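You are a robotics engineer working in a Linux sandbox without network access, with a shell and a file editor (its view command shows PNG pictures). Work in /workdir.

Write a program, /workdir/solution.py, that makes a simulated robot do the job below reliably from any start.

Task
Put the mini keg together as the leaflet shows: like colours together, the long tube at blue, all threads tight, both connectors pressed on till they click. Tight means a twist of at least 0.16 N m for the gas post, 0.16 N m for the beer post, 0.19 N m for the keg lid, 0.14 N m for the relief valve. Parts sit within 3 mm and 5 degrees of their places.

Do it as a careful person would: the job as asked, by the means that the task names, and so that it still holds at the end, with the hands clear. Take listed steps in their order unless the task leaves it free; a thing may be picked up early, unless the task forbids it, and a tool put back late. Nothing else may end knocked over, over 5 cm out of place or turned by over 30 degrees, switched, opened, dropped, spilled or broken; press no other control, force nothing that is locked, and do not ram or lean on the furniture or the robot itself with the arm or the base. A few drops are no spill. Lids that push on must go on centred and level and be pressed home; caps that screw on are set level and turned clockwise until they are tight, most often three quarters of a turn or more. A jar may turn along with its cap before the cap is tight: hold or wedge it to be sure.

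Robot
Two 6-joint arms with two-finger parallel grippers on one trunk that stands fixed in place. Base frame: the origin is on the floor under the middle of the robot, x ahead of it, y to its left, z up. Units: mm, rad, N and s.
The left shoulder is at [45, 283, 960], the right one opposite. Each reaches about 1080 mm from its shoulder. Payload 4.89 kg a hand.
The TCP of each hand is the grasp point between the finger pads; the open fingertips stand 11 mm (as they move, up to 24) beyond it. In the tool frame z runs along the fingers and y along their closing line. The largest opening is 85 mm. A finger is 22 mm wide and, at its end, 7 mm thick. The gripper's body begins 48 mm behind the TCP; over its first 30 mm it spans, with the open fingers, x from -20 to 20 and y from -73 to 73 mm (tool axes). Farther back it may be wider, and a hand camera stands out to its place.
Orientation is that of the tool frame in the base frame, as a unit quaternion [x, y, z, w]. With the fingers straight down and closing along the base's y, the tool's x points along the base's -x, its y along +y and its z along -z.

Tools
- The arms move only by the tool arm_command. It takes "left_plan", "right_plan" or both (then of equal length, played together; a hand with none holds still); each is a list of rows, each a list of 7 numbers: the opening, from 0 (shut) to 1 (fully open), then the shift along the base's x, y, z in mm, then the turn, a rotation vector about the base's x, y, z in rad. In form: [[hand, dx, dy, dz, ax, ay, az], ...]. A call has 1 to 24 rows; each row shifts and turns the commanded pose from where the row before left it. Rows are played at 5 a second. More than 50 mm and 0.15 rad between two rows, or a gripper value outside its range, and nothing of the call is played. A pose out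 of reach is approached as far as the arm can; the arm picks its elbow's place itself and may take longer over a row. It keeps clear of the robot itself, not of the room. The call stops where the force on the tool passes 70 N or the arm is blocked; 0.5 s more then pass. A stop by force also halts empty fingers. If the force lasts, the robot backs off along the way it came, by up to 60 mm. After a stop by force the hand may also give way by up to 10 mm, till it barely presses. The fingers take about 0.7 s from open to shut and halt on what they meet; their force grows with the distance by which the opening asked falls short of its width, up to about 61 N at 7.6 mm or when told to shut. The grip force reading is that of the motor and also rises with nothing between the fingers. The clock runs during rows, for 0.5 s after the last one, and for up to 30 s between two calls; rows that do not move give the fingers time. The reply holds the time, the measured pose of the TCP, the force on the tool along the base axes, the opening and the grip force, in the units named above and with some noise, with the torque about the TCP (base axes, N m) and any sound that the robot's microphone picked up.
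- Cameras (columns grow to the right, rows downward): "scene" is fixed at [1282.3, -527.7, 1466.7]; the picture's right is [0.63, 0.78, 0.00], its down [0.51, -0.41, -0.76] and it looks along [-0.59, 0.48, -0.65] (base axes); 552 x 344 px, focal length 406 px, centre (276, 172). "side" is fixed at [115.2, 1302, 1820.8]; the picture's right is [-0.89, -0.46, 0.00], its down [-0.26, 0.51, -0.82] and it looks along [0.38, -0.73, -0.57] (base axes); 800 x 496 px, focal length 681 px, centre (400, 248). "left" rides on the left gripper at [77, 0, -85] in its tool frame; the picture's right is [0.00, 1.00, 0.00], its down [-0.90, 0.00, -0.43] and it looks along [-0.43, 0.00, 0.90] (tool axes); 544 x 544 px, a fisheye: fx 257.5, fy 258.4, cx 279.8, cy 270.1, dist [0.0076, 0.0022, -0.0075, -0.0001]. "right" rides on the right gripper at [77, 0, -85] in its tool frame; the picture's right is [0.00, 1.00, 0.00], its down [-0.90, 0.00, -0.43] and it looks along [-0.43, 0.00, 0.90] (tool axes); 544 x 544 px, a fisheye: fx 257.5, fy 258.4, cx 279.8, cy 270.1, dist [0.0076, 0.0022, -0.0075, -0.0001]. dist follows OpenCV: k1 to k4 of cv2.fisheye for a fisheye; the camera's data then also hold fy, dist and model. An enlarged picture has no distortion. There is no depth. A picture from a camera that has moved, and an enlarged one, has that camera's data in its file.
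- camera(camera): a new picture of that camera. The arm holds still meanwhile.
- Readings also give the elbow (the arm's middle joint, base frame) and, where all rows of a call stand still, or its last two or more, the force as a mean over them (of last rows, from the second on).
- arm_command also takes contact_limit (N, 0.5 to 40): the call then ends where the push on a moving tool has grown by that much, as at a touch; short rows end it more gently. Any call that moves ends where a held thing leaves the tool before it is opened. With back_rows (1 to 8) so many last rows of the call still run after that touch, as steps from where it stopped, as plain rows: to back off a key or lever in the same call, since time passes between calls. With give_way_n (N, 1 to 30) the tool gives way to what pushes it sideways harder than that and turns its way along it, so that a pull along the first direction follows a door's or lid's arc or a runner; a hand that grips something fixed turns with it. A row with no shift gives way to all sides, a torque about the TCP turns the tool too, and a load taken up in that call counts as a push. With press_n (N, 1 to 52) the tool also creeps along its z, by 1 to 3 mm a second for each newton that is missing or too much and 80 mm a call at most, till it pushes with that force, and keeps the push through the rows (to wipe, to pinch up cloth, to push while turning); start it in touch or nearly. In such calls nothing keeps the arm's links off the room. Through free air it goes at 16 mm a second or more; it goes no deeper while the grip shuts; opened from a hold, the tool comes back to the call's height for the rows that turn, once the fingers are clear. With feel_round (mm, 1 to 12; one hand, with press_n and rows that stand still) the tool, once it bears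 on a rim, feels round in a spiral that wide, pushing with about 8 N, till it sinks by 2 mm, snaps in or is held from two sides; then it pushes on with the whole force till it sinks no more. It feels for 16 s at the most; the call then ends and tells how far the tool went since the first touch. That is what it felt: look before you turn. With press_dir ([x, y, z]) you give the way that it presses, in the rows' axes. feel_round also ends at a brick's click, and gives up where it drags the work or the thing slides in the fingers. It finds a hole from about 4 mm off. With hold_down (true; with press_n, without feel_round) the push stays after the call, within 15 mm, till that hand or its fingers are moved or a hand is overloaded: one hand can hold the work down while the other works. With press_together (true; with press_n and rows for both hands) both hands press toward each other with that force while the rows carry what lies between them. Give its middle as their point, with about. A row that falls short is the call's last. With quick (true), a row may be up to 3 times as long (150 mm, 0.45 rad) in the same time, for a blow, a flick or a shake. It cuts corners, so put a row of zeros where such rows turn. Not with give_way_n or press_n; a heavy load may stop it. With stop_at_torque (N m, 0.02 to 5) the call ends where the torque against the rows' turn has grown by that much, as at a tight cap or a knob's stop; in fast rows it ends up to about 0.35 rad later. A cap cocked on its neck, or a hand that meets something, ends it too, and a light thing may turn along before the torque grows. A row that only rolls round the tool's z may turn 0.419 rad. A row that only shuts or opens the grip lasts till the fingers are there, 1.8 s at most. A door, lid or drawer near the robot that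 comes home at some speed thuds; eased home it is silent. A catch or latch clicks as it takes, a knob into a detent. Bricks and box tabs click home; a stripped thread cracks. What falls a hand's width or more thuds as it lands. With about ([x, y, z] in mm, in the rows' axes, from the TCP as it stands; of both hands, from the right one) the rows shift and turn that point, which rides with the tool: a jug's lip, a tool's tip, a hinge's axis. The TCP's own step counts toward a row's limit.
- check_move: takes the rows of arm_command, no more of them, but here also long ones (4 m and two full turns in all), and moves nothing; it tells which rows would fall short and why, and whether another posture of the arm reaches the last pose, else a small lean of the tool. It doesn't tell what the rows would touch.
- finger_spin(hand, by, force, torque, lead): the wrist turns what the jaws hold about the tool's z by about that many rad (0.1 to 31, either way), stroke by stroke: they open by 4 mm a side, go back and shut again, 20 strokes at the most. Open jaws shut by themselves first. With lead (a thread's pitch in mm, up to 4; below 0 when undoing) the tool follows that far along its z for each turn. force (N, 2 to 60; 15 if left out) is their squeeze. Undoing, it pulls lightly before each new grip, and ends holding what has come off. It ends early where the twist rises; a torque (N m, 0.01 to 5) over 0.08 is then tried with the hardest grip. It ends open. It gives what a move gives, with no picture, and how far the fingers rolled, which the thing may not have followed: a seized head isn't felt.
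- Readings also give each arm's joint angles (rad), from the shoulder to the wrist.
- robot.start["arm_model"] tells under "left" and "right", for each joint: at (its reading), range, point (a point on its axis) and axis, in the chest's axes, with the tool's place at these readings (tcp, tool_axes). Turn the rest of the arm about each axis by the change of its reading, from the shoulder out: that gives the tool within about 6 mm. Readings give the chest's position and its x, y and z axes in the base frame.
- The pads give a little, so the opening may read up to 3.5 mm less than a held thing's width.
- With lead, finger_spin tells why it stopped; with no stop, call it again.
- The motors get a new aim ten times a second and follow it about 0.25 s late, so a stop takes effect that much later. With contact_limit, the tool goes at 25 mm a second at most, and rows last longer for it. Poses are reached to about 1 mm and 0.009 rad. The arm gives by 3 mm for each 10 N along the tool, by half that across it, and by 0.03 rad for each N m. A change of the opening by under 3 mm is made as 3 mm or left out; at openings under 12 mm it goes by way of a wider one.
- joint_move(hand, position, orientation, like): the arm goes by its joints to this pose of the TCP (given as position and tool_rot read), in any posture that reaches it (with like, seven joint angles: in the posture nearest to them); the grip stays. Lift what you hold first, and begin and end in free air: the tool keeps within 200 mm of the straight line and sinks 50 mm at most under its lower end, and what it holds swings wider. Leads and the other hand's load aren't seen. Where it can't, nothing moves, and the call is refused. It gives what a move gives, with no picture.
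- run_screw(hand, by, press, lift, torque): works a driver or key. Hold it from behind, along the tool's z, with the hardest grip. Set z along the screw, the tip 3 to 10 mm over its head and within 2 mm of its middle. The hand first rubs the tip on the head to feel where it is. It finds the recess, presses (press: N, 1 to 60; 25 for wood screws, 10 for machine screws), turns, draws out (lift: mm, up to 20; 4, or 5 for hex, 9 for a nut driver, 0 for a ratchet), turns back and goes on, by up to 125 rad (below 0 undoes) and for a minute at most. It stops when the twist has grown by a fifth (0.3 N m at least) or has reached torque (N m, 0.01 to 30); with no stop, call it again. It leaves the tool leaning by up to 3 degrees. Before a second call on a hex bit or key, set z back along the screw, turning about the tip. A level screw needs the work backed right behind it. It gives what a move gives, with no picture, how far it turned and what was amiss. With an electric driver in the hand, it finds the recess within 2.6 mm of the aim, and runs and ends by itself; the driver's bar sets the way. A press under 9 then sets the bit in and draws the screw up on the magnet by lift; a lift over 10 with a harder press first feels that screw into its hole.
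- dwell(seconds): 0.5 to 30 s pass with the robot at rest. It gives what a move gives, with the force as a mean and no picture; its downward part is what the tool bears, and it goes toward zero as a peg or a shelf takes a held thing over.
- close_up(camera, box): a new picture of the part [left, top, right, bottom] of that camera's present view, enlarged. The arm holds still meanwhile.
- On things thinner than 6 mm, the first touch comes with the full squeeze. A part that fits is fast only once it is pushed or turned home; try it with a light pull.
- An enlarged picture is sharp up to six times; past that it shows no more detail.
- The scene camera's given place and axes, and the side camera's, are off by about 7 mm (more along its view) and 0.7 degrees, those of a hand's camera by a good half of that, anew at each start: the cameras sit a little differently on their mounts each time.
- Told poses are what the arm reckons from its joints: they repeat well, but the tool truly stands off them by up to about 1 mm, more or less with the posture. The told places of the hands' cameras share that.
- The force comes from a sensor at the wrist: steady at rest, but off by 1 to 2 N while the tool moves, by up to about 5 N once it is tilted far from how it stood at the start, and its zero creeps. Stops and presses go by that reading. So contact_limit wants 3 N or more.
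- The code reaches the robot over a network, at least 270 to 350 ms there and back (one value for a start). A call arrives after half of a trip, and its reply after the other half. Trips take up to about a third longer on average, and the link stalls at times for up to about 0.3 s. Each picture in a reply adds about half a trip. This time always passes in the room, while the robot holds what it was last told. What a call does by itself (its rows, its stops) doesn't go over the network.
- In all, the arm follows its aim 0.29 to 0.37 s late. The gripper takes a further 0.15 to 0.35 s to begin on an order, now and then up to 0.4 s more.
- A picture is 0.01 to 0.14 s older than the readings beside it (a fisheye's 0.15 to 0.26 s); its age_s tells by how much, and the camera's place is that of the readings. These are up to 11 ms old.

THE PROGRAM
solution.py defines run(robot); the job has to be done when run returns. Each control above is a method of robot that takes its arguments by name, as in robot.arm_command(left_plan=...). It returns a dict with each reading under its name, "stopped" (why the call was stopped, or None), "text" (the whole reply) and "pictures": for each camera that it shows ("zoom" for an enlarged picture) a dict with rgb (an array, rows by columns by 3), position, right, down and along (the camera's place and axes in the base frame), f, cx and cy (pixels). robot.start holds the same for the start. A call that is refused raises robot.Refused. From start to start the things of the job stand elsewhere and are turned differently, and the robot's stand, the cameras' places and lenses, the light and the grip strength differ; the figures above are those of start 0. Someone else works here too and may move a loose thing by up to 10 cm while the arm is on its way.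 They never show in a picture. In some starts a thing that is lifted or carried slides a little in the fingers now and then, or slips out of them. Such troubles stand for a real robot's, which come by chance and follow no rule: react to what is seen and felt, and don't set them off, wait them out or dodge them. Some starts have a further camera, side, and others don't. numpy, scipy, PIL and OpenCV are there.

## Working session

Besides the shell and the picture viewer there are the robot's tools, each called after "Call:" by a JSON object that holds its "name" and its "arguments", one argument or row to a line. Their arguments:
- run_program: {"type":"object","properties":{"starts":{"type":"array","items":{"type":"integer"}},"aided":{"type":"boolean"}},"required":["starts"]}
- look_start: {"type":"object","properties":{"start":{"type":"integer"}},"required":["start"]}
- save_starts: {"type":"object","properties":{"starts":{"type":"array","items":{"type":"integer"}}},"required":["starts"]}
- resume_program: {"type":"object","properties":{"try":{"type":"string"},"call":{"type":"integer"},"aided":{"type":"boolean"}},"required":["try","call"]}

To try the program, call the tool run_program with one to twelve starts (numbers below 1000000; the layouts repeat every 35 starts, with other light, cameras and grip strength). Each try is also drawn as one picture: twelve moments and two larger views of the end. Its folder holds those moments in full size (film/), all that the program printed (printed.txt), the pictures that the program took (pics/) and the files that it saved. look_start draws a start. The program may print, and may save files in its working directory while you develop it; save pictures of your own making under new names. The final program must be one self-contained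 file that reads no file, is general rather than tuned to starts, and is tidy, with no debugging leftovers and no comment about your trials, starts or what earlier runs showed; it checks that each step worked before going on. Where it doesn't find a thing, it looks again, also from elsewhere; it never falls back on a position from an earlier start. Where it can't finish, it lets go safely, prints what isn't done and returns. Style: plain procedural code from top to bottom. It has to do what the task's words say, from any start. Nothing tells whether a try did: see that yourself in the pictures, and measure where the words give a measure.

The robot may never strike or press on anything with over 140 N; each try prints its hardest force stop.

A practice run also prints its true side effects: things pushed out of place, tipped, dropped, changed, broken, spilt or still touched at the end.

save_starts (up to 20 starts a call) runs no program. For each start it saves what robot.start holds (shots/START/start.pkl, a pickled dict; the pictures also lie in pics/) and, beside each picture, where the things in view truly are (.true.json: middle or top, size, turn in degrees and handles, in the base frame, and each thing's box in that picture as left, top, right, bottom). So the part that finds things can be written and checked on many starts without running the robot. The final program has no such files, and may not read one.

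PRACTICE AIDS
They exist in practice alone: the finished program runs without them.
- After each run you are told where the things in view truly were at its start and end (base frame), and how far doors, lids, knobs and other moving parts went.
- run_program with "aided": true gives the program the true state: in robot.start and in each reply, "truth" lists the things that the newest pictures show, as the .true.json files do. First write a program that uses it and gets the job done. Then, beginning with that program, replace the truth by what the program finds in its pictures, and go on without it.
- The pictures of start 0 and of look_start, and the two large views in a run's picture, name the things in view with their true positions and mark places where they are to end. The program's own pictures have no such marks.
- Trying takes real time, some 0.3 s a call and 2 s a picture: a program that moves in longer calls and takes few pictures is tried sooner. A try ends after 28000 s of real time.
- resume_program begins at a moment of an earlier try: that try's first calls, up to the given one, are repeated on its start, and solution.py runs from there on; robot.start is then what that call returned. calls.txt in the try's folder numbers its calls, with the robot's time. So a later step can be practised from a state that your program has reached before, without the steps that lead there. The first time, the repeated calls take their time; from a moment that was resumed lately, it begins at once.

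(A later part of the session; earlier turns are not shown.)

Call:
{"name": "run_program", "arguments": {
  "starts": [172,173,174,175,176,177,178,179,180,181,182,183]
}}

```text
start 172: the program ran to its end; ended at 2032 s after 759 calls; force stops 0; side effects: none; picture: runs/046_start172/film.png
truly, at the start (base frame, mm): mini keg middle [843.0, -5.0, 817.0], turned 105.0 degrees; short dip tube middle [972.0, 305.0, 761.0], turned -173.0 degrees; poppet middle [846.0, 343.0, 754.0], turned 107.0 degrees; long dip tube middle [929.0, -329.0, 819.0], turned -80.0 degrees; poppet middle [852.0, -276.0, 754.0], turned 129.0 degrees; gas post middle [728.0, 155.0, 753.0], turned 60.0 degrees; gas connector middle [691.0, 225.0, 760.0], turned -91.0 degrees; beer post middle [952.0, -172.0, 753.0], turned 107.0 degrees; beer connector middle [707.0, -326.0, 759.0], turned 168.0 degrees; keg lid middle [924.0, 202.0, 761.0], turned -167.0 degrees; relief valve middle [870.0, -371.0, 762.0], turned -27.0 degrees
truly, at the end (base frame, mm): mini keg middle [833.0, -10.0, 817.0], turned 104.0 degrees; short dip tube middle [880.0, -45.0, 875.0], turned 86.0 degrees; poppet middle [880.0, -45.0, 906.0], turned 162.0 degrees; long dip tube middle [857.0, 43.0, 826.0], turned -157.0 degrees; poppet middle [857.0, 43.0, 906.0], turned 126.0 degrees; gas post middle [880.0, -45.0, 904.0], turned 51.0 degrees; gas connector middle [870.0, -48.0, 925.0], turned 104.0 degrees; beer post middle [857.0, 44.0, 904.0], turned 92.0 degrees; beer connector middle [848.0, 41.0, 925.0], turned 106.0 degrees; keg lid middle [806.0, -17.0, 896.0], turned 133.0 degrees; relief valve middle [806.0, -17.0, 914.0], turned 0.0 degrees; kitchen scale tare button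 middle [415.0, -714.0, 839.0], slid to -0.0 (shut 0.0, open 2.0)
truly, parts that move: kitchen scale tare button slides from 0 (shut) to 2 (open) mm: -0 at the start, -0 to -0 on the way, -0 at the end; pizza box left back ear turns from 90 (shut) to 0 (open) degrees: 0 at the start, 0 to 0 on the way, 0 at the end; pizza box left side turns from 90 (shut) to 0 (open) degrees: 0 at the start, 0 to 0 on the way, 0 at the end; pizza box left front ear turns from 90 (shut) to 0 (open) degrees: -0 at the start, -0 to -0 on the way, -0 at the end
The keg is put together.

start 173: the program ran to its end; ended at 2085 s after 805 calls; force stops 0; side effects: none; picture: runs/046_start173/film.png
truly, at the start (base frame, mm): mini keg middle [726.0, -75.0, 817.0], turned -102.0 degrees; short dip tube middle [894.0, 204.0, 761.0], turned -169.0 degrees; poppet middle [695.0, 261.0, 754.0], turned 156.0 degrees; long dip tube middle [886.0, -350.0, 819.0], turned -95.0 degrees; poppet middle [699.0, -310.0, 754.0], turned 85.0 degrees; gas post middle [889.0, 292.0, 762.0], turned -175.0 degrees; gas connector middle [697.0, 350.0, 760.0], turned 100.0 degrees; beer post middle [826.0, -382.0, 763.0], turned -35.0 degrees; beer connector middle [670.0, -400.0, 751.0], turned -68.0 degrees; keg lid middle [802.0, 294.0, 764.0], turned 131.0 degrees; relief valve middle [919.0, -366.0, 762.0], turned -26.0 degrees; beer fitting board middle [800.0, -302.0, 762.0], turned -95.0 degrees
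truly, at the end (base frame, mm): mini keg middle [728.0, -74.0, 817.0], turned -103.0 degrees; short dip tube middle [703.0, -21.0, 875.0], turned 33.0 degrees; poppet middle [703.0, -22.0, 906.0], turned 174.0 degrees; long dip tube middle [683.0, -111.0, 826.0], turned 101.0 degrees; poppet middle [683.0, -111.0, 906.0], turned 21.0 degrees; gas post middle [703.0, -21.0, 904.0], turned 87.0 degrees; gas connector middle [713.0, -24.0, 925.0], turned -104.0 degrees; beer post middle [683.0, -111.0, 904.0], turned -83.0 degrees; beer connector middle [692.0, -113.0, 925.0], turned -102.0 degrees; keg lid middle [755.0, -80.0, 896.0], turned 102.0 degrees; relief valve middle [755.0, -80.0, 914.0], turned 7.0 degrees; kitchen scale tare button middle [365.0, -714.0, 839.0], slid to -0.0 (shut 0.0, open 2.0)
truly, parts that move: kitchen scale tare button slides from 0 (shut) to 2 (open) mm: -0 at the start, -0 to -0 on the way, -0 at the end
The keg is put together.

start 174: the program ran to its end; ended at 715 s after 300 calls; force stops 0; side effects: none; picture: runs/046_start174/film.png
truly, at the start (base frame, mm): mini keg middle [788.0, -110.0, 817.0], turned 66.0 degrees; short dip tube middle [831.0, 301.0, 770.0], turned -100.0 degrees; poppet middle [927.0, 264.0, 745.0], turned 160.0 degrees; long dip tube middle [866.0, -407.0, 819.0], turned -89.0 degrees; poppet middle [915.0, -400.0, 755.0], turned -131.0 degrees; gas post middle [855.0, 243.0, 762.0], turned -129.0 degrees; gas connector middle [642.0, 286.0, 755.0], turned 124.0 degrees; beer post middle [861.0, -468.0, 753.0], turned -96.0 degrees; beer connector middle [705.0, -291.0, 759.0], turned 175.0 degrees; keg lid middle [679.0, 197.0, 764.0], turned 39.0 degrees;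 relief valve middle [791.0, -297.0, 762.0], turned -44.0 degrees; gas fitting board middle [780.0, 230.0, 753.0], turned -90.0 degrees; beer fitting board middle [775.0, -369.0, 762.0], turned -89.0 degrees
truly, at the end (base frame, mm): mini keg middle [788.0, -110.0, 817.0], turned 66.0 degrees; short dip tube middle [803.0, -167.0, 875.0], turned 168.0 degrees; poppet middle [927.0, 264.0, 745.0], turned 160.0 degrees; long dip tube middle [866.0, -407.0, 819.0], turned -89.0 degrees; poppet middle [915.0, -400.0, 755.0], turned -131.0 degrees; gas post middle [855.0, 243.0, 762.0], turned -129.0 degrees; gas connector middle [642.0, 286.0, 755.0], turned 124.0 degrees; beer post middle [861.0, -468.0, 753.0], turned -96.0 degrees; beer connector middle [705.0, -291.0, 759.0], turned 175.0 degrees; keg lid middle [679.0, 197.0, 764.0], turned 39.0 degrees; relief valve middle [791.0, -297.0, 762.0], turned -44.0 degrees; kitchen scale tare button middle [365.0, -764.0, 839.0], slid to -0.0 (shut 0.0, open 2.0)
truly, parts that move: kitchen scale tare button slides from 0 (shut) to 2 (open) mm: -0 at the start, -0 to -0 on the way, -0 at the end
Stopped: the long tube cannot be found. Not done: short tube, long tube, gas poppet, beer poppet, gas post, beer post, lid, valve, gas connector, beer connector.

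start 175: the program ran to its end; ended at 2003 s after 763 calls; force stops 0; side effects: none; picture: runs/046_start175/film.png
truly, at the start (base frame, mm): mini keg middle [779.0, 29.0, 817.0], turned 40.0 degrees; short dip tube middle [917.0, 303.0, 770.0], turned 114.0 degrees; poppet middle [632.0, 366.0, 745.0], turned -21.0 degrees; long dip tube middle [867.0, -308.0, 819.0], turned -91.0 degrees; poppet middle [821.0, -223.0, 754.0], turned 96.0 degrees; gas post middle [945.0, 352.0, 753.0], turned -22.0 degrees; gas connector middle [667.0, 299.0, 759.0], turned -128.0 degrees; beer post middle [650.0, -161.0, 753.0], turned 114.0 degrees; beer connector middle [666.0, -358.0, 756.0], turned -118.0 degrees; keg lid middle [779.0, 240.0, 764.0], turned -52.0 degrees; relief valve middle [957.0, -271.0, 753.0], turned -53.0 degrees; beer fitting board middle [778.0, -266.0, 762.0], turned -91.0 degrees; gas fitting board middle [793.0, 295.0, 753.0], turned -86.0 degrees
truly, at the end (base frame, mm): mini keg middle [770.0, 40.0, 817.0], turned 38.0 degrees; short dip tube middle [756.0, -17.0, 875.0], turned -116.0 degrees; poppet middle [756.0, -17.0, 906.0], turned 13.0 degrees; long dip tube middle [828.0, 40.0, 826.0], turned 7.0 degrees; poppet middle [828.0, 40.0, 906.0], turned 135.0 degrees; gas post middle [756.0, -17.0, 904.0], turned -46.0 degrees; gas connector middle [750.0, -9.0, 925.0], turned 39.0 degrees; beer post middle [828.0, 40.0, 904.0], turned -166.0 degrees; beer connector middle [822.0, 48.0, 925.0], turned 40.0 degrees; keg lid middle [752.0, 62.0, 896.0], turned -27.0 degrees; relief valve middle [752.0, 62.0, 914.0], turned 152.0 degrees; kitchen scale tare button middle [365.0, -664.0, 839.0], slid to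 -0.0 (shut 0.0, open 2.0); kitchen scale middle [420.0, -750.0, 829.0], turned 180.0 degrees; sponge middle [660.0, -690.0, 836.0], turned 0.0 degrees
truly, parts that move: kitchen scale tare button slides from 0 (shut) to 2 (open) mm: -0 at the start, -0 to -0 on the way, -0 at the end
The keg is put together.

start 176: the program ran to its end; ended at 1809 s after 692 calls; force stops 0; side effects: none; picture: runs/046_start176/film.png
truly, at the start (base frame, mm): mini keg middle [776.0, 6.0, 817.0], turned 78.0 degrees; short dip tube middle [920.0, 316.0, 761.0], turned 98.0 degrees; poppet middle [699.0, 418.0, 755.0], turned -10.0 degrees; long dip tube middle [909.0, -322.0, 819.0], turned -88.0 degrees; poppet middle [833.0, -230.0, 754.0], turned 67.0 degrees; gas post middle [842.0, 305.0, 763.0], turned -142.0 degrees; gas connector middle [659.0, 239.0, 758.0], turned -113.0 degrees; beer post middle [757.0, -167.0, 753.0], turned 67.0 degrees; beer connector middle [797.0, -346.0, 760.0], turned 65.0 degrees; keg lid middle [716.0, 370.0, 764.0], turned 89.0 degrees; relief valve middle [773.0, -281.0, 762.0], turned 43.0 degrees; beer fitting board middle [818.0, -285.0, 762.0], turned -88.0 degrees; sponge middle [660.0, -690.0, 836.0], turned 0.0 degrees; gas fitting board middle [773.0, 334.0, 753.0], turned -88.0 degrees
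truly, at the end (base frame, mm): mini keg middle [778.0, 6.0, 817.0], turned 77.0 degrees; short dip tube middle [802.0, -47.0, 875.0], turned 122.0 degrees; poppet middle [802.0, -47.0, 906.0], turned -23.0 degrees; long dip tube middle [823.0, 42.0, 826.0], turned -82.0 degrees; poppet middle [823.0, 42.0, 906.0], turned 42.0 degrees; gas post middle [802.0, -47.0, 904.0], turned 79.0 degrees; gas connector middle [793.0, -45.0, 925.0], turned 76.0 degrees; beer post middle [823.0, 42.0, 904.0], turned -176.0 degrees; beer connector middle [814.0, 44.0, 925.0], turned 77.0 degrees; keg lid middle [750.0, 12.0, 896.0], turned 73.0 degrees; relief valve middle [750.0, 12.0, 914.0], turned 61.0 degrees; kitchen scale tare button middle [365.0, -664.0, 839.0], slid to -0.0 (shut 0.0, open 2.0); kitchen scale middle [420.0, -750.0, 829.0], turned 180.0 degrees; sponge middle [660.0, -690.0, 836.0], turned 0.0 degrees
truly, parts that move: kitchen scale tare button slides from 0 (shut) to 2 (open) mm: -0 at the start, -0 to -0 on the way, -0 at the end
The keg is put together.

start 177: the program ran to its end; ended at 1784 s after 677 calls; force stops 0; side effects: none; picture: runs/046_start177/film.png
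truly, at the start (base frame, mm): mini keg middle [792.0, 50.0, 817.0], turned -171.0 degrees; short dip tube middle [801.0, 215.0, 745.0], turned 127.0 degrees; poppet middle [658.0, 330.0, 754.0], turned -8.0 degrees; long dip tube middle [878.0, -322.0, 819.0], turned -88.0 degrees; poppet middle [902.0, -349.0, 754.0], turned -78.0 degrees; gas post middle [845.0, 447.0, 753.0], turned 92.0 degrees; gas connector middle [705.0, 280.0, 760.0], turned 20.0 degrees; beer post middle [810.0, -281.0, 762.0], turned -30.0 degrees; beer connector middle [667.0, -204.0, 756.0], turned 55.0 degrees; keg lid middle [899.0, 288.0, 764.0], turned -133.0 degrees; relief valve middle [644.0, -330.0, 753.0], turned 113.0 degrees; beer fitting board middle [786.0, -285.0, 762.0], turned -88.0 degrees; gas fitting board middle [771.0, 331.0, 753.0], turned -92.0 degrees
truly, at the end (base frame, mm): mini keg middle [799.0, 44.0, 817.0], turned -175.0 degrees; short dip tube middle [841.0, 83.0, 875.0], turned -100.0 degrees; poppet middle [841.0, 83.0, 906.0], turned 102.0 degrees; long dip tube middle [750.0, 75.0, 826.0], turned -141.0 degrees; poppet middle [750.0, 75.0, 906.0], turned -148.0 degrees; gas post middle [841.0, 83.0, 904.0], turned 53.0 degrees; gas connector middle [842.0, 73.0, 925.0], turned -176.0 degrees; beer post middle [750.0, 75.0, 904.0], turned -89.0 degrees; beer connector middle [751.0, 66.0, 925.0], turned -175.0 degrees; keg lid middle [801.0, 16.0, 896.0], turned -144.0 degrees; relief valve middle [801.0, 16.0, 914.0], turned 44.0 degrees; kitchen scale tare button middle [365.0, -664.0, 839.0], slid to -0.0 (shut 0.0, open 2.0); kitchen scale middle [420.0, -750.0, 829.0], turned 180.0 degrees; sponge middle [660.0, -690.0, 836.0], turned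 0.0 degrees
truly, parts that move: kitchen scale tare button slides from 0 (shut) to 2 (open) mm: -0 at the start, -0 to -0 on the way, -0 at the end
The keg is put together.

start 178: the program ran to its end; ended at 1760 s after 686 calls; force stops 0; side effects: none; picture: runs/046_start178/film.png
truly, at the start (base frame, mm): mini keg middle [744.0, 16.0, 817.0], turned 146.0 degrees; short dip tube middle [841.0, 327.0, 770.0], turned -70.0 degrees; poppet middle [922.0, 248.0, 755.0], turned 51.0 degrees; long dip tube middle [864.0, -343.0, 819.0], turned -107.0 degrees; poppet middle [746.0, -192.0, 754.0], turned 93.0 degrees; gas post middle [924.0, 298.0, 753.0], turned -17.0 degrees; gas connector middle [665.0, 299.0, 760.0], turned -177.0 degrees; beer post middle [929.0, -330.0, 753.0], turned -21.0 degrees; beer connector middle [661.0, -230.0, 757.0], turned 105.0 degrees; keg lid middle [685.0, 372.0, 764.0], turned 66.0 degrees; relief valve middle [755.0, -351.0, 762.0], turned -124.0 degrees; gas fitting board middle [772.0, 319.0, 753.0], turned -90.0 degrees
truly, at the end (base frame, mm): mini keg middle [745.0, 16.0, 817.0], turned 145.0 degrees; short dip tube middle [803.0, 19.0, 875.0], turned -163.0 degrees; poppet middle [803.0, 20.0, 906.0], turned 106.0 degrees; long dip tube middle [727.0, 72.0, 826.0], turned -151.0 degrees; poppet middle [728.0, 72.0, 906.0], turned -179.0 degrees; gas post middle [803.0, 19.0, 903.0], turned 136.0 degrees; gas connector middle [797.0, 11.0, 925.0], turned 145.0 degrees; beer post middle [728.0, 72.0, 904.0], turned -177.0 degrees; beer connector middle [722.0, 63.0, 925.0], turned 146.0 degrees; keg lid middle [729.0, -7.0, 896.0], turned 27.0 degrees; relief valve middle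 [729.0, -7.0, 914.0], turned -83.0 degrees; kitchen scale tare button middle [365.0, -664.0, 839.0], slid to -0.0 (shut 0.0, open 2.0); kitchen scale middle [420.0, -750.0, 829.0], turned 180.0 degrees; sponge middle [660.0, -690.0, 836.0], turned 0.0 degrees
truly, parts that move: kitchen scale tare button slides from 0 (shut) to 2 (open) mm: -0 at the start, -0 to -0 on the way, -0 at the end; pizza box left side turns from 90 (shut) to 0 (open) degrees: 0 at the start, 0 to 0 on the way, 0 at the end
The keg is put together.

start 179: the program ran to its end; ended at 1718 s after 653 calls; force stops 0; side effects: none; picture: runs/046_start179/film.png
truly, at the start (base frame, mm): mini keg middle [761.0, 35.0, 817.0], turned -138.0 degrees; short dip tube middle [825.0, 423.0, 761.0], turned -57.0 degrees; poppet middle [815.0, 353.0, 754.0], turned -83.0 degrees; long dip tube middle [887.0, -318.0, 819.0], turned -90.0 degrees; poppet middle [908.0, -348.0, 754.0], turned -155.0 degrees; gas post middle [869.0, 416.0, 753.0], turned 97.0 degrees; gas connector middle [722.0, 356.0, 759.0], turned 59.0 degrees; beer post middle [755.0, -173.0, 753.0], turned 71.0 degrees; beer connector middle [687.0, -197.0, 758.0], turned 56.0 degrees; keg lid middle [728.0, 270.0, 764.0], turned -36.0 degrees; relief valve middle [637.0, -350.0, 753.0], turned -65.0 degrees; gas fitting board middle [786.0, 299.0, 753.0], turned -77.0 degrees
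truly, at the end (base frame, mm): mini keg middle [762.0, 33.0, 817.0], turned -139.0 degrees; short dip tube middle [773.0, 90.0, 875.0], turned -95.0 degrees; poppet middle [773.0, 90.0, 906.0], turned -16.0 degrees; long dip tube middle [704.0, 30.0, 826.0], turned 92.0 degrees; poppet middle [704.0, 30.0, 906.0], turned -124.0 degrees; gas post middle [773.0, 91.0, 903.0], turned 38.0 degrees; gas connector middle [780.0, 83.0, 925.0], turned -139.0 degrees; beer post middle [704.0, 30.0, 904.0], turned 18.0 degrees; beer connector middle [710.0, 22.0, 925.0], turned -140.0 degrees; keg lid middle [781.0, 12.0, 896.0], turned -42.0 degrees; relief valve middle [781.0, 12.0, 914.0], turned -39.0 degrees; kitchen scale tare button middle [365.0, -664.0, 839.0], slid to -0.0 (shut 0.0, open 2.0); kitchen scale middle [420.0, -750.0, 829.0], turned 180.0 degrees; sponge middle [660.0, -690.0, 836.0], turned 0.0 degrees
truly, parts that move: kitchen scale tare button slides from 0 (shut) to 2 (open) mm: -0 at the start, -0 to -0 on the way, -0 at the end
The keg is put together.

start 180: the program ran to its end; ended at 2219 s after 886 calls; force stops 0; side effects: none; picture: runs/046_start180/film.png
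truly, at the start (base frame, mm): mini keg middle [805.0, 85.0, 817.0], turned -136.0 degrees; short dip tube middle [894.0, 369.0, 770.0], turned 43.0 degrees; poppet middle [864.0, 414.0, 754.0], turned -158.0 degrees; long dip tube middle [862.0, -318.0, 819.0], turned -90.0 degrees; poppet middle [805.0, -179.0, 755.0], turned 85.0 degrees; gas post middle [727.0, 267.0, 762.0], turned -148.0 degrees; gas connector middle [772.0, 440.0, 751.0], turned 109.0 degrees; beer post middle [745.0, -169.0, 753.0], turned 127.0 degrees; beer connector middle [739.0, -316.0, 760.0], turned -122.0 degrees; keg lid middle [644.0, 313.0, 762.0], turned -81.0 degrees; relief valve middle [677.0, -242.0, 762.0], turned 105.0 degrees; gas fitting board middle [781.0, 330.0, 753.0], turned -86.0 degrees; beer fitting board middle [772.0, -279.0, 762.0], turned -90.0 degrees
truly, at the end (base frame, mm): mini keg middle [806.0, 85.0, 817.0], turned -137.0 degrees; short dip tube middle [815.0, 142.0, 875.0], turned 79.0 degrees; poppet middle [815.0, 142.0, 906.0], turned 109.0 degrees; long dip tube middle [748.0, 80.0, 826.0], turned 148.0 degrees; poppet middle [748.0, 80.0, 906.0], turned 107.0 degrees; gas post middle [815.0, 142.0, 904.0], turned 54.0 degrees; gas connector middle [822.0, 135.0, 925.0], turned -137.0 degrees; beer post middle [748.0, 79.0, 903.0], turned 121.0 degrees; beer connector middle [755.0, 72.0, 925.0], turned -137.0 degrees; keg lid middle [825.0, 64.0, 896.0], turned 159.0 degrees; relief valve middle [825.0, 64.0, 914.0], turned -12.0 degrees; kitchen scale tare button middle [365.0, -664.0, 839.0], slid to -0.0 (shut 0.0, open 2.0); kitchen scale middle [420.0, -750.0, 829.0], turned 180.0 degrees; sponge middle [660.0, -690.0, 836.0], turned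 0.0 degrees
truly, parts that move: kitchen scale tare button slides from 0 (shut) to 2 (open) mm: -0 at the start, -0 to -0 on the way, -0 at the end
The keg is put together.

start 181: the program ran to its end; ended at 1748 s after 632 calls; force stops 0; side effects: none; picture: runs/046_start181/film.png
truly, at the start (base frame, mm): mini keg middle [812.0, -16.0, 817.0], turned -1.0 degrees; short dip tube middle [825.0, 248.0, 761.0], turned 17.0 degrees; poppet middle [638.0, 377.0, 755.0], turned -22.0 degrees; long dip tube middle [869.0, -322.0, 819.0], turned -82.0 degrees; poppet middle [706.0, -177.0, 755.0], turned -30.0 degrees; gas post middle [761.0, 332.0, 763.0], turned -13.0 degrees; gas connector middle [699.0, 332.0, 760.0], turned -89.0 degrees; beer post middle [829.0, -344.0, 763.0], turned 45.0 degrees; beer connector middle [727.0, -350.0, 760.0], turned -164.0 degrees; keg lid middle [840.0, 305.0, 764.0], turned 110.0 degrees; relief valve middle [672.0, -271.0, 762.0], turned 173.0 degrees; beer fitting board middle [774.0, -295.0, 762.0], turned -82.0 degrees; gas fitting board middle [816.0, 369.0, 753.0], turned -74.0 degrees
truly, at the end (base frame, mm): mini keg middle [794.0, -28.0, 817.0], turned -3.0 degrees; short dip tube middle [747.0, -61.0, 875.0], turned -1.0 degrees; poppet middle [747.0, -61.0, 906.0], turned -69.0 degrees; long dip tube middle [838.0, -66.0, 826.0], turned -56.0 degrees; poppet middle [838.0, -66.0, 906.0], turned -31.0 degrees; gas post middle [746.0, -61.0, 904.0], turned 135.0 degrees; gas connector middle [747.0, -51.0, 925.0], turned -4.0 degrees; beer post middle [838.0, -66.0, 904.0], turned -138.0 degrees; beer connector middle [839.0, -56.0, 925.0], turned -3.0 degrees; keg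 lid middle [796.0, 0.0, 896.0], turned 123.0 degrees; relief valve middle [796.0, 0.0, 914.0], turned -164.0 degrees; kitchen scale tare button middle [365.0, -664.0, 839.0], slid to -0.0 (shut 0.0, open 2.0); kitchen scale middle [420.0, -750.0, 829.0], turned 180.0 degrees; sponge middle [660.0, -690.0, 836.0], turned 0.0 degrees
truly, parts that move: kitchen scale tare button slides from 0 (shut) to 2 (open) mm: -0 at the start, -0 to -0 on the way, -0 at the end; pizza box left back ear turns from 90 (shut) to 0 (open) degrees: 0 at the start, 0 to 0 on the way, 0 at the end; pizza box left side turns from 90 (shut) to 0 (open) degrees: 0 at the start, 0 to 0 on the way, 0 at the end; pizza box left lid wing turns from 90 (shut) to 0 (open) degrees: 0 at the start, 0 to 0 on the way, 0 at the end
The keg is put together.

start 182: the program ran to its end; ended at 2272 s after 907 calls; force stops 0; side effects: none; picture: runs/046_start182/film.png
truly, at the start (base frame, mm): mini keg middle [845.0, 4.0, 817.0], turned 162.0 degrees; short dip tube middle [933.0, 378.0, 770.0], turned 53.0 degrees; poppet middle [908.0, 361.0, 754.0], turned -80.0 degrees; long dip tube middle [943.0, -278.0, 819.0], turned -85.0 degrees; poppet middle [862.0, -184.0, 754.0], turned 108.0 degrees; gas post middle [706.0, 372.0, 756.0], turned 124.0 degrees; gas connector middle [703.0, 281.0, 755.0], turned -177.0 degrees; beer post middle [824.0, -230.0, 763.0], turned -21.0 degrees; beer connector middle [741.0, -305.0, 760.0], turned -21.0 degrees; keg lid middle [861.0, 248.0, 764.0], turned 76.0 degrees; relief valve middle [891.0, -362.0, 753.0], turned 150.0 degrees; gas fitting board middle [853.0, 301.0, 753.0], turned -83.0 degrees; sponge middle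 [710.0, -690.0, 836.0], turned 0.0 degrees; beer fitting board middle [850.0, -246.0, 762.0], turned -85.0 degrees; kitchen scale tare button middle [415.0, -664.0, 839.0], slid to -0.0 (shut 0.0, open 2.0)
truly, at the end (base frame, mm): mini keg middle [829.0, 2.0, 817.0], turned 163.0 degrees; short dip tube middle [884.0, 22.0, 875.0], turned 34.0 degrees; poppet middle [884.0, 22.0, 906.0], turned 1.0 degrees; long dip tube middle [796.0, 50.0, 826.0], turned -162.0 degrees; poppet middle [796.0, 50.0, 906.0], turned -154.0 degrees; gas post middle [884.0, 22.0, 904.0], turned -83.0 degrees; gas connector middle [881.0, 13.0, 925.0], turned 163.0 degrees; beer post middle [796.0, 50.0, 903.0], turned 140.0 degrees; beer connector middle [793.0, 41.0, 925.0], turned 162.0 degrees; keg lid middle [821.0, -25.0, 896.0], turned 64.0 degrees; relief valve middle [821.0, -25.0, 914.0], turned 172.0 degrees; kitchen scale tare button middle [415.0, -664.0, 839.0], slid to -0.0 (shut 0.0, open 2.0); kitchen scale middle [470.0, -750.0, 829.0], turned 180.0 degrees
truly, parts that move: kitchen scale tare button slides from 0 (shut) to 2 (open) mm: -0 at the start, -0 to -0 on the way, -0 at the end
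The keg is put together.

start 183: the program ran to its end; ended at 1839 s after 702 calls; force stops 0; side effects: none; picture: runs/046_start183/film.png
truly, at the start (base frame, mm): mini keg middle [803.0, 40.0, 817.0], turned 59.0 degrees; short dip tube middle [893.0, 247.0, 770.0], turned -130.0 degrees; poppet middle [734.0, 325.0, 754.0], turned 77.0 degrees; long dip tube middle [909.0, -375.0, 819.0], turned -96.0 degrees; poppet middle [789.0, -244.0, 754.0], turned 84.0 degrees; gas post middle [917.0, 297.0, 762.0], turned -133.0 degrees; gas connector middle [676.0, 370.0, 756.0], turned -162.0 degrees; beer post middle [954.0, -252.0, 756.0], turned 50.0 degrees; beer connector middle [729.0, -252.0, 759.0], turned 56.0 degrees; keg lid middle [830.0, 266.0, 764.0], turned -26.0 degrees; relief valve middle [732.0, -345.0, 762.0], turned -83.0 degrees; beer fitting board middle [824.0, -326.0, 762.0], turned -96.0 degrees; gas fitting board middle [821.0, 322.0, 753.0], turned -93.0 degrees
truly, at the end (base frame, mm): mini keg middle [788.0, 52.0, 817.0], turned 58.0 degrees; short dip tube middle [795.0, -6.0, 875.0], turned 41.0 degrees; poppet middle [795.0, -7.0, 906.0], turned 10.0 degrees; long dip tube middle [843.0, 72.0, 826.0], turned -77.0 degrees; poppet middle [843.0, 72.0, 906.0], turned 152.0 degrees; gas post middle [795.0, -6.0, 904.0], turned 104.0 degrees; gas connector middle [786.0, -1.0, 925.0], turned 59.0 degrees; beer post middle [843.0, 72.0, 903.0], turned 109.0 degrees; beer connector middle [835.0, 77.0, 925.0], turned 57.0 degrees; keg lid middle [764.0, 67.0, 896.0], turned -34.0 degrees; relief valve middle [764.0, 67.0, 914.0], turned -166.0 degrees; kitchen scale tare button middle [415.0, -714.0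, 839.0], slid to -0.0 (shut 0.0, open 2.0)
truly, parts that move: kitchen scale tare button slides from 0 (shut) to 2 (open) mm: -0 at the start, -0 to -0 on the way, -0 at the end; pizza box left side turns from 90 (shut) to 0 (open) degrees: 0 at the start, 0 to 0 on the way, 0 at the end
The keg is put together.
```

```bash
cd /workdir; ls runs/046_start174 runs/046_start174/pics | head -100 | tr '\n' ' '; head -5 runs/046_start174/calls.txt | cut -c1-250; sed -n 1,70p src/9_run.py
```

```text
runs/046_start174: calls.txt film film.png pics printed.txt solution.py  runs/046_start174/pics: 000_left.json 000_left.png 000_right.json 000_right.png 000_scene.json 000_scene.png 000_side.json 000_side.png 005_zoom.json 005_zoom.png 009_zoom.json 009_zoom.png 014_zoom.json 014_zoom.png 018_zoom.json 018_zoom.png 021_zoom.json 021_zoom.png 023_zoom.json 023_zoom.png 026_zoom.json 026_zoom.png 028_zoom.json 028_zoom.png 032_zoom.json 032_zoom.png 035_zoom.json 035_zoom.png 037_zoom.json 037_zoom.png 040_zoom.json 040_zoom.png 044_zoom.json 044_zoom.png 047_zoom.json 047_zoom.png 050_zoom.json 050_zoom.png 053_zoom.json 053_zoom.png 055_zoom.json 055_zoom.png 058_zoom.json 058_zoom.png 060_zoom.json 060_zoom.png 063_zoom.json 063_zoom.png 067_zoom.json 067_zoom.png 070_zoom.json 070_zoom.png 072_zoom.json 072_zoom.png 075_zoom.json 075_zoom.png 077_zoom.json 077_zoom.png 081_zoom.json 081_zoom.png 083_zoom.json 083_zoom.png 086_zoom.json 086_zoom.png 089_zoom.json 089_zoom.png 091_zoom.json 091_zoom.png 094_zoom.json 094_zoom.png 096_zoom.json 096_zoom.png 099_zoom.json 099_zoom.png 101_zoom.json 101_zoom.png 104_zoom.json 104_zoom.png 106_zoom.json 106_zoom.png 108_zoom.json 108_zoom.png 113_zoom.json 113_zoom.png 119_zoom.json 119_zoom.png 124_zoom.json 124_zoom.png 126_zoom.json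 126_zoom.png 130_zoom.json 1 2.6 s arm_command
2 5.2 s arm_command
3 6.7 s arm_command
4 7.2 s close_up
5 10.3 s arm_command


# ---------------------------------------------------------------- the job

STEPS = (("short tube", "long tube"), ("gas poppet", "beer poppet"), ("gas post", "beer post"),
         ("lid",), ("valve",), ("gas connector",), ("beer connector",))


def neighbours(name, spot, reach):
    """The other loose parts that were last seen within reach of a spot, nearest first."""
    gaps = {other: length(carry(thing["pose"], thing["cloud"]) - spot).min() for other, thing in cell["things"].items()
            if other not in (name, "keg") and thing["pose"] is not None}
    return [other for other in sorted(gaps, key=gaps.get) if gaps[other] < reach]


def check_neighbours(name, spot):
    for other in neighbours(name, spot, 180):
        find_again(other, cell["things"][other]["pose"])


def locate(name):
    """Makes sure of where a loose part lies."""
    thing = cell["things"][name]
    spot = thing.get("lost at", work_frame()[:3, 3]) if thing["pose"] is None else heart(name, thing["pose"])
    found = find_near(name, spot) if thing["pose"] is None else find_again(name, thing["pose"])
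    if not found:
        find_keg_again()
        check_neighbours(name, spot)
        thing["not at"].clear()
        found = find_near(name, spot + (25, 25, 0))
    if not found:
        raise GivingUp(f"the {name} cannot be found")


def note_lost(name, pose):
    """Notes where to look for a part that has fallen from a pose; it may have dropped back to where it came from."""
    thing, spot = cell["things"][name], heart(name, pose)
    back = length((spot - heart(name, thing["last seen"]))[:2]) < 20
    thing.update({"pose": thing["last seen"] if back else None, "lost at": np.append(spot[:2], support(spot))})


def set_aside(name):
    """Puts the held part down; tells whether it has rather left the hand over its seat."""
    thing, hand = cell["things"][name], cell["holder"]
    if holds(hand, thing["width"]):
        put_down(hand, name)
    if cell["held"]:
        print("  DROPPED")  # DEBUG
        cell["held"], thing["pose"] = None, tool_pose(hand) @ thing["grip"]
        if length((thing["pose"] - seat_pose(name, 0))[:2, 3]) < 30:
            return True
        note_lost(name, thing["pose"])
    return False


def make_room(name):
    """Frees a part that no hand can grip: takes away a part beside it, gets it into the open, or moves the keg."""
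    spot = heart(name, cell["things"][name]["pose"])
    for other in neighbours(name, spot, 45):
        plan = find_again(other, cell["things"][other]["pose"]) and plan_pick(other, 10)
        print("  MAKE ROOM", other, bool(plan))  # DEBUG
        if plan:
            take(other, *plan[:3])
            if cell["held"]:
                set_aside(other)
            return
    if not (shove(name) or pinch_out(name) or move_keg_from(spot)):
        raise GivingUp(f"the {name} lies where no hand can grip it")
```

```bash
cd /workdir; sed -n 128,520p src/4_find.py
```

```text
    print("  leaflet", round(match, 2), (inverse(rough) @ foot)[:3, 3], turn_between(rough, foot)[2].round(3))  # DEBUG
    return leaflet_cloud(foot, LEAFLET_SIZE[1] / 2 + 4) if match > 0.18 else leaflet_cloud(rough, LEAFLET_SIZE[1] / 2 + 10)


# ---------------------------------------------------------------- finding the parts

def stances(name):
    """The ways in which a thing may rest: rows of its lean, its roll and the paint that gives it away."""
    paint = RED if name.startswith("gas") else BLUE
    return {"keg": [(0, 0, RED), (0, 0, BLUE)],
            "tube": [(0, 0, DARK), (87, 0, METAL), (180, 0, METAL)],
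            "poppet": [(tilt, 0, METAL) for tilt in (0, 60, 90, 180)],
            "post": [(tilt, 0, paint) for tilt in (0, 90, 110)],
            "lid": [(tilt, 0, METAL) for tilt in (0, 90, 155) if tilt == 0 or "lost at" in cell["things"][name]],
            "valve": [(tilt, 0, GREEN) for tilt in (0, 90, 180)],
            "connector": [(0, 0, paint), (180, 0, paint)]
                         + [(tilt, roll, paint) for tilt in (85, 105) for roll in (-20, 200)],
            }[cell["things"][name]["kind"]]


def bare_plate(view):
    """Where a picture shows the keg's plate and nothing that belongs on it."""
    keg = cell["things"]["keg"]
    cloud, plate = keg["cloud"], np.zeros_like(view["free"])
    level = (abs(cloud[:, 2] - PLATE) < 0.1) & (length(cloud[:, :2]) < PLATE_RADIUS - 2)
    blot(plate, view, carry(keg["pose"], cloud[level]), 4, 1)
    rings = length(cloud[:, None] - [GAS_PORT, BEER_PORT]).min(axis=1) < 16
    blot(plate, view, carry(keg["pose"], cloud[rings | (cloud[:, 2] > PLATE + 0.1)]), 2, 0)
    return plate * view["free"]


def search_maps(view, name):
    """Paint maps in which all that is not table, board or plate counts as metal, and known things are blanked."""
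    maps = view["maps"] / np.float32(255)
    light = cv2.GaussianBlur(view["rgb"][..., 1].astype(np.float32), (0, 0), 0.8) + 12
    board = np.zeros_like(view["free"])
    plate = np.zeros_like(board) if name == "keg" else bare_plate(view)
    for pose in cell["boards"]:
        blot(board, view, carry(pose, grid(np.linspace(-128, 128, 65), np.linspace(-78, 78, 40), (0, -7))), 3, 1)
    window = int(70 * view["focal"][0] / (view["pose"][2, 3] - TABLE))
    on_board, on_plate = (ramp(light / (ndimage.grey_closing(light * area, window) + 1), 0.9, darkest)
                          for area, darkest in ((board, 0.7), (plate, 0.5)))
    maps[METAL] = np.select([plate > 0, board > 0], [on_plate, np.maximum((1 - maps[MINT]) * (light < 255), 0.7 * on_board)],
                            maps.sum(axis=0).clip(0, 1))
    rims = np.concatenate([carry(pose, board_edges(view, UP, 200)[0]) for pose in cell["boards"]])
    blot(maps[METAL], view, np.concatenate([rims, rims - BOARD_SIZE[2] * UP]), 1.3, 0.25)
    unknown = view["free"].copy()
    for cloud in known_clouds(cell["things"] if name == "keg" else [name])[1:]:
        blot(unknown, view, cloud, 2 if len(cloud) < 1500 else np.clip(cloud[:, 2] - TABLE, 1, 6), 0)
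    return maps * (unknown | plate)


def paint_scores(view, keen, thing, poses):
    """For each pose, how well a thing's paints fall on the right colours of one picture."""
    points, normals, paints = thing["marks"]
    eyes = unit(point(inverse(poses), view["pose"][:3, 3]))
    facing = np.maximum(eyes @ normals.T, 0)
    pixels = np.clip(project(view, carry(poses, points)) + 0.5, 0, np.array(keen.shape[:0:-1]) - 1).astype(int)
    return (keen[paints, pixels[..., 1], pixels[..., 0]] * facing).sum(axis=-1) / facing.sum(axis=-1)


def slide_into_place(view, keen, thing, pose):
    """Slides and turns a lying tube over the ground till it covers its likeness in a picture."""
    half = thing["shape"][0]["z"].max() / 2
    steps = grid(np.linspace(-0.4, 0.4, 7) * half, np.linspace(-4, 4, 5), [0], np.linspace(-5, 5, 5) / half)
    for scale in (1, 1, 1, 0.5, 0.25):
        middle = frame(point(pose, half * UP), np.arctan2(pose[1, 2], pose[0, 2]) * UP)
        trials = middle @ frame(scale * steps[:, :3]) @ about(2, scale * steps[:, 3]) @ inverse(middle) @ pose
        pose = trials[paint_scores(view, keen, thing, trials).argmax()]
    return pose


def guesses(view, maps, name, near, radius):
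    """The likeliest poses of a thing, by the colours of one picture."""
    thing = cell["things"][name]
    points, normals, paints = thing["marks"]
    eye, scale = view["pose"][:3, 3], pixels_per_mm(view, near)
    size = length(points.std(axis=0))
    keen = np.stack([cv2.GaussianBlur(layer, (0, 0), 0.06 * size * scale)
                     - cv2.blur(layer, (int(4 * size * scale),) * 2) for layer in maps])
    found = []
    for tilt, roll, key in stances(name):
        stance = about(1, tilt * DEG) @ about(2, roll * DEG)
        telling = points[(paints == key) & (normals @ stance[2, :3] > -0.1)
                         & ~hidden(thing["shape"], points, 1e4 * stance[2, :3])]
        anchor, extent = telling.mean(axis=0), length((telling @ stance[:2, :3].T).std(axis=0))
        turns = circle(1 if tilt % 180 == 0 and len(thing["shape"]) == 1 else 36)
        poses = about(2, turns) @ stance @ frame(-anchor)
        height = -carry(poses[0], thing["cloud"])[:, 2].min()
        blobs = ndimage.uniform_filter(ndimage.uniform_filter(keen[key], extent * scale), extent * scale)
        rows, columns = np.nonzero((blobs == ndimage.maximum_filter(blobs, 1.5 * extent * scale)) & (blobs > 0.05))
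        for peak in np.argsort(-blobs[rows, columns])[:10]:
            ray = view["pose"][:3, :3] @ np.append(((columns[peak], rows[peak]) - view["centre"]) / view["focal"], 1)
            high, low = eye + np.outer(TABLE + np.array([PLATE, 5]) + height - eye[2], ray / ray[2])
            level = TABLE + PLATE if name != "keg" and support(high) == TABLE + PLATE else ground(low)
            spot = eye + ray * (level + height - eye[2]) / ray[2]
            if length((spot - near)[:2]) > radius or abs(point(inverse(work_frame()), spot)[1]) > 560:
                continue
            shifts = grid(*[np.linspace(-0.3, 0.3, 5) * extent] * 2, [0])
            trials = frame(spot + shifts)[:, None] @ poses
            scores = paint_scores(view, keen, thing, trials)
            for _ in range(min(len(turns), 2)):
                shift, turn = np.unravel_index(scores.argmax(), scores.shape)
                found.append((scores[shift, turn], trials[shift, turn]))
                scores[:, abs(wrap(turns - turns[turn])) < 1.2] = -1
    return [slide_into_place(view, keen, thing, pose) if thing["kind"] == "tube" and abs(pose[2, 2]) < 0.9 else pose
            for _, pose in sorted(found, key=lambda guess: -guess[0])[:8]]


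def paint_match(views, maps, thing, pose):
    """How well a thing's paints agree with pictures, from 0 to 1."""
    points, normals, paints = thing["marks"]
    values, weights = [], []
    for view, layers in zip(views, maps):
        eye = point(inverse(pose), view["pose"][:3, 3])
        pixels = project(view, carry(pose, points))[None]
        values.append(np.choose(paints, [sample(layer, pixels)[0] for layer in layers]))
        shows = ~hidden(thing["shape"], points, eye) * sample(view["free"], pixels)[0]
        weights.append(np.maximum(dot(normals, unit(eye - points)), 0) * shows)
    return np.sum(np.multiply(values, weights)) / (np.sum(weights) + 2)


def best_roll(views, maps, shape, pose):
    """A connector's pose, turned about its axis till its barb lies on metal beside its body."""
    rolls = pose @ about(2, circle(24))
    barb = carry(rolls, skin(shape[1:], 3)[0])
    scores = np.zeros(len(rolls))
    for view, layers in zip(views, maps):
        metal = layers[METAL].copy()
        blot(metal, view, carry(pose, skin(shape[:1], 2)[0]), 2, 0.4)
        scores += sample(metal, project(view, barb)).mean(axis=1)
        scores += [2 * find_edges(view, shape_edges(shape[1:], 1.5), roll, 2, 0)[3].sum() / 100 for roll in rolls]
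    return rolls[scores.argmax()]


def shape_edges(shape, spacing):
    return lambda view, eye: outline(shape, eye, spacing)


def settle(views, name, pose, reaches):
    """Fits a resting thing to pictures, from a pose near its true one."""
    thing = cell["things"][name]
    middle = thing["cloud"].mean(axis=0)
    stands = abs(pose[2, 2]) > 0.999 and name != "lid"
    spread = (6, 6, 1, 0.003, 0.003, 0.2) if stands else (5, 5, 5, 0.2, 0.2, 0.4)
    spacing = max(1.0, 0.06 * length(thing["cloud"].std(axis=0)[:2]))
    return fit(views, shape_edges(thing["shape"], spacing), pose, middle, np.array(spread), reaches)


def ground_gap(name, pose):
    cloud = carry(pose, cell["things"][name]["cloud"])
    return np.min(cloud[:, 2] - (ground if name == "keg" else support)(cloud, -2.5))


def weigh(views, maps, name, pose):
    """Fits a guess to the pictures; gives its score and its pose."""
    thing = cell["things"][name]
    pose, match = settle(views, name, pose, (8, 4, 2) if name in ("keg", "lid") else (4, 2))
    if any(length(heart(name, pose) - place) < 6 for place in thing["not at"]):
        match = 0
    return match * paint_match(views, maps, thing, pose) * ramp(abs(ground_gap(name, pose)), 12, 3), pose


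def variations(views, maps, name, pose):
    """Other poses to try for a thing that seems to lie at one."""
    thing = cell["things"][name]
    points, _, paints = thing["marks"]
    if thing["kind"] == "connector":
        return [best_roll(views, maps, thing["shape"], pose)]
    if name == "lid":
        centres = point(pose, 10 * UP) + revolve(circle(6), 9, 0)
        floors = np.column_stack([centres[:, :2], support(centres, 20)])
        upturned = frame(floors + 26 * UP)[:, None] @ frame(turn=revolve(circle(6), 160 * DEG, 0))
        return list(frame(floors)) + list(upturned.reshape(-1, 4, 4)) * ("lost at" in thing)
    if thing["kind"] in ("post", "valve"):
        pivot, height, changes = points[paints < DARK].mean(axis=0) * UP, 13, grid([0], [0], [0], circle(10))
    elif abs(pose[2, 2]) < 0.9:
        pivot, height = thing["shape"][0]["z"].max() / 2 * UP, 5
        changes = (grid(np.arange(-12, 13, 4), (-2, 2), [0], (0, np.pi)) if name == "long tube"
                   else grid((-5, 0, 5), [0], [0], (-0.2, 0.2, np.pi - 0.2, np.pi + 0.2)))
    else:
        return []
    centre = point(pose, pivot)
    level = frame((*centre[:2], support(centre) + height), np.arctan2(pose[1, 2], pose[0, 2]) * UP)
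    return level @ frame(changes[:, :3]) @ about(2, changes[:, 3]) @ about(1, np.pi / 2) @ frame(-pivot)


def apart(name, found):
    """Of scored poses, the best one at each place, best first."""
    middle = cell["things"][name]["cloud"].mean(axis=0)
    kept = []
    for score, pose in sorted(found, key=lambda candidate: -candidate[0]):
        if all(length(point(pose, middle) - point(other, middle)) > 20 for _, other in kept):
            kept.append((score, pose))
    return kept


def search(views, name, near, radius):
    """The poses near a point at which pictures may show a thing, with scores, best first."""
    maps = [search_maps(view, name) for view in views]
    poses = [] if cell["things"][name]["pose"] is None else [cell["things"][name]["pose"]]
    for view, layers in zip(views, maps):
        poses += guesses(view, layers, name, near, radius)
    found = apart(name, [weigh(views, maps, name, pose) for pose in poses])
    for score, pose in found[:3]:
        if score > 0.2 * found[0][0]:
            found += [weigh(views, maps, name, other) for other in variations(views, maps, name, pose)]
    return apart(name, found)


def heart(name, pose):
    """The point of a thing to aim a camera at."""
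    top = cell["things"][name]["shape"][0]["z"].max()
    return point(pose, (top if name == "keg" else max(top / 2, top - 30)) * UP)


def at_rest(name, pose):
    """A part's measured pose, set right on what it rests on."""
    axis, middle = pose[:3, 2], heart(name, pose)
    if name.endswith("poppet") and abs(axis[2]) < 0.15:
        pose = frame(middle, np.cross(axis, unit(axis * (1, 1, 0)))) @ frame(-middle) @ pose
    return shifted(pose, -np.clip(ground_gap(name, pose), -3, 3) * UP)


def unmoved(thing, pose):
    return thing["last seen"] is not None and length(carry(pose - thing["last seen"], thing["cloud"])).max() < 6


def inspect(name, pose):
    """Looks closely, from two sides, where a thing should be; keeps its pose if it is there."""
    thing = cell["things"][name]
    radius = {"keg": 85, "long tube": 60}.get(name, 50)
    for _ in range(3 if name == "long tube" else 2):
        target, views = heart(name, pose), []
        for _ in range(2):
            views += look_with_any_hand(target, 200, radius, views)
        thing["pose"] = pose
        found = search(views, name, target, 1.3 * radius) if len(views) == 2 else []
        thing["pose"] = None
        if not found or found[0][0] < 0.07:
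            return False
        pose, match = settle(views, name, found[0][1], (1.5, 0.7))
        print("  inspect", name, [round(f[0], 2) for f in found[:3]], round(match, 2), heart(name, pose), round(ground_gap(name, pose), 1))  # DEBUG
        if length(heart(name, pose) - target) < 0.6 * radius:
            if found[0][0] + match > (0.28 if name == "keg" and unmoved(thing, pose) else 0.38) * thing["clarity"]:
                thing["pose"] = thing["last seen"] = pose if name == "keg" else at_rest(name, pose)
            break
    return thing["pose"] is not None


def look_with_any_hand(target, distance, radius, others=(), slant=20 * DEG):
    """A list of one view of a point, or of none."""
    near = nearest_hand(target)
    for hand in [cell["holder"]] if cell["held"] else [near, OTHER[near]]:
        view = look(hand, target, distance, radius, others, slant)
        if view:
            return [view]
    return []


def survey(centre, spacing):
    """Wide views of the table round a point."""
    views = []
    for corner in np.array([(-0.8, -1, 0), (-0.8, 1, 0), (1, 1, 0), (1, -1, 0)]):
        views += look_with_any_hand(centre + spacing * work_frame()[:3, :3] @ corner, 340, 165, slant=12 * DEG)
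    return views


def find_in(views, name, near, radius):
    """Checks the likeliest places at which wide views show a thing."""
    found = search(views, name, near, radius) if views else []
    cell["things"][name]["pose"] = None
    return any(inspect(name, pose) for score, pose in found[:4] if score > 0.03)


def find_again(name, pose):
    """Finds a thing where it was last, else near there, else anywhere on the table."""
    return inspect(name, pose) or find_near(name, heart(name, pose))


def find_near(name, near):
    if name == "lid" and find_lid_on_keg(near):
        return True
    views = look_with_any_hand(near, 340, 165, slant=12 * DEG)
    return find_in(views + look_with_any_hand(near, 340, 165, views), name, near, 200) or find_anywhere(name, near)


def find_lid_on_keg(near):
    """Looks on top of the keg for a lid that fell near it. There it leans on the neck, and its colour tells nothing."""
    thing, keg = cell["things"]["lid"], cell["things"]["keg"]["pose"]
    if length((near - keg[:3, 3])[:2]) > 140:
        return False
    views = look_with_any_hand(heart("keg", keg), 200, 95)
    views += look_with_any_hand(heart("keg", keg), 200, 95, views)
    if len(views) < 2:
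        return False
    spots = grid(*[np.arange(-66, 67, 12)] * 2, [PLATE])
    spots = spots[length(spots[:, :2]) < 72]
    leans = np.cross(UP, unit(spots - NECK)) * 0.3 * (length(spots - NECK) < 52)[:, None]
    trials = [keg @ frame(spots + 18 * UP, leans) @ about(0, flip) @ frame(-10 * UP) for flip in (0, np.pi)]
    rough = sorted((settle(views, "lid", trial, (8, 4, 2)) for trial in np.concatenate(trials)), key=lambda found: -found[1])
    poses = [settle(views, "lid", pose, (3, 1.5, 0.7))[0] for pose, _ in rough[:10]]
    scores = edge_scores(views, shape_edges(thing["shape"], 1), poses, 1, 30)
    print("  lid on keg", scores.max().round(2), poses[scores.argmax()][:3, 3])  # DEBUG
    if scores.max() > 0.18:
        thing["pose"] = thing["last seen"] = poses[scores.argmax()]
    return scores.max() > 0.18


def find_anywhere(name, near):
    centres = sorted(carry(work_frame(), grid([0], (-340, 0, 340), [0])), key=lambda centre: length(centre - near))
    return any(find_in(survey(centre, 115), name, centre, 330) for centre in centres)


def find_boards():
    """Finds the two boards in the first pictures, else in further ones; gives those pictures."""
    views = [make_view(picture, camera_pose(picture)) for picture in cell["robot"].start["pictures"].values()]
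    cell["boards"] = guess_boards(views)
    for hand, swing in itertools.product(HANDS, (0, 0.7)):
        if len(cell["boards"]) == 2:
            break
        lookout = frame(shoulder(hand), swing * SIDE[hand] * UP) @ frame((480, 0, 220)) @ DOWNWARD @ about(1, -0.3)
        if travel(hand, lookout, rest=2):
            for camera in (hand, "scene"):
                picture = cell["robot"].camera(camera=camera)["pictures"][camera]
                views.append(make_view(picture, camera_pose(picture)))
            cell["boards"] = guess_boards(views)
    return views


def find_everything():
    """Finds boards, leaflet, keg and parts; tells whether the work can begin."""
    first_views = find_boards()
    if len(cell["boards"]) < 2:
        return False
    cell["fixtures"] = [surroundings_cloud(), broad_wall(),
                        carry(work_frame(), grid(*[np.arange(-200, 201, 20)] * 2, [150]))]
    surveys = []
    for number, board in enumerate(cell["boards"]):
        views = survey(board[:3, 3], 95)
        for hand in {view["hand"] for view in views}:
            cell["cast"][hand] = colour_cast([view for view in views if view["hand"] == hand], board)
        for view in views:
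            view.update(cast=cell["cast"][view["hand"]], maps=paint_maps(view["rgb"], cell["cast"][view["hand"]]))
        spread = np.array([20, 20, 1e-3, 1e-5, 1e-5, 0.1])
        cell["boards"][number] = facing_away(fit(views, board_edges, board, np.zeros(3), spread,
                                                 (30, 20, 10, 5, 2.5, 1.5))[0])
        surveys.append(views)
    cell["fixtures"][1:] = [boss_clouds(board) for board in cell["boards"]] + [find_leaflet(first_views, sum(surveys, []))]

    middle = point(work_frame(), PLATE * UP)
    if not (find_in(look_with_any_hand(middle, 340, 170), "keg", middle, 300) or find_anywhere("keg", middle)):
        return False
    blue = [sum(search_maps(view, None)[BLUE].mean() for view in views) for views in surveys]
    gas_side, beer_side = np.argsort(blue)
    holder = boss_poses(cell["boards"][beer_side])[0]
    cell["fixtures"].append(carry(holder, skin([boss(11.5, 35)], 2)[0]))
    cell["things"]["long tube"]["last seen"] = holder
    inspect("long tube", holder)
    for side, names in ((beer_side, ("beer connector", "beer post", "valve", "beer poppet")),
                        (gas_side, ("gas connector", "gas post", "lid", "short tube", "gas poppet"))):
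        for name in names:
            find_in(surveys[side], name, cell["boards"][side][:3, 3], 290)
    for name in reversed(PARTS):
        if cell["things"][name]["pose"] is None:
            find_anywhere(name, middle)
    return True
```

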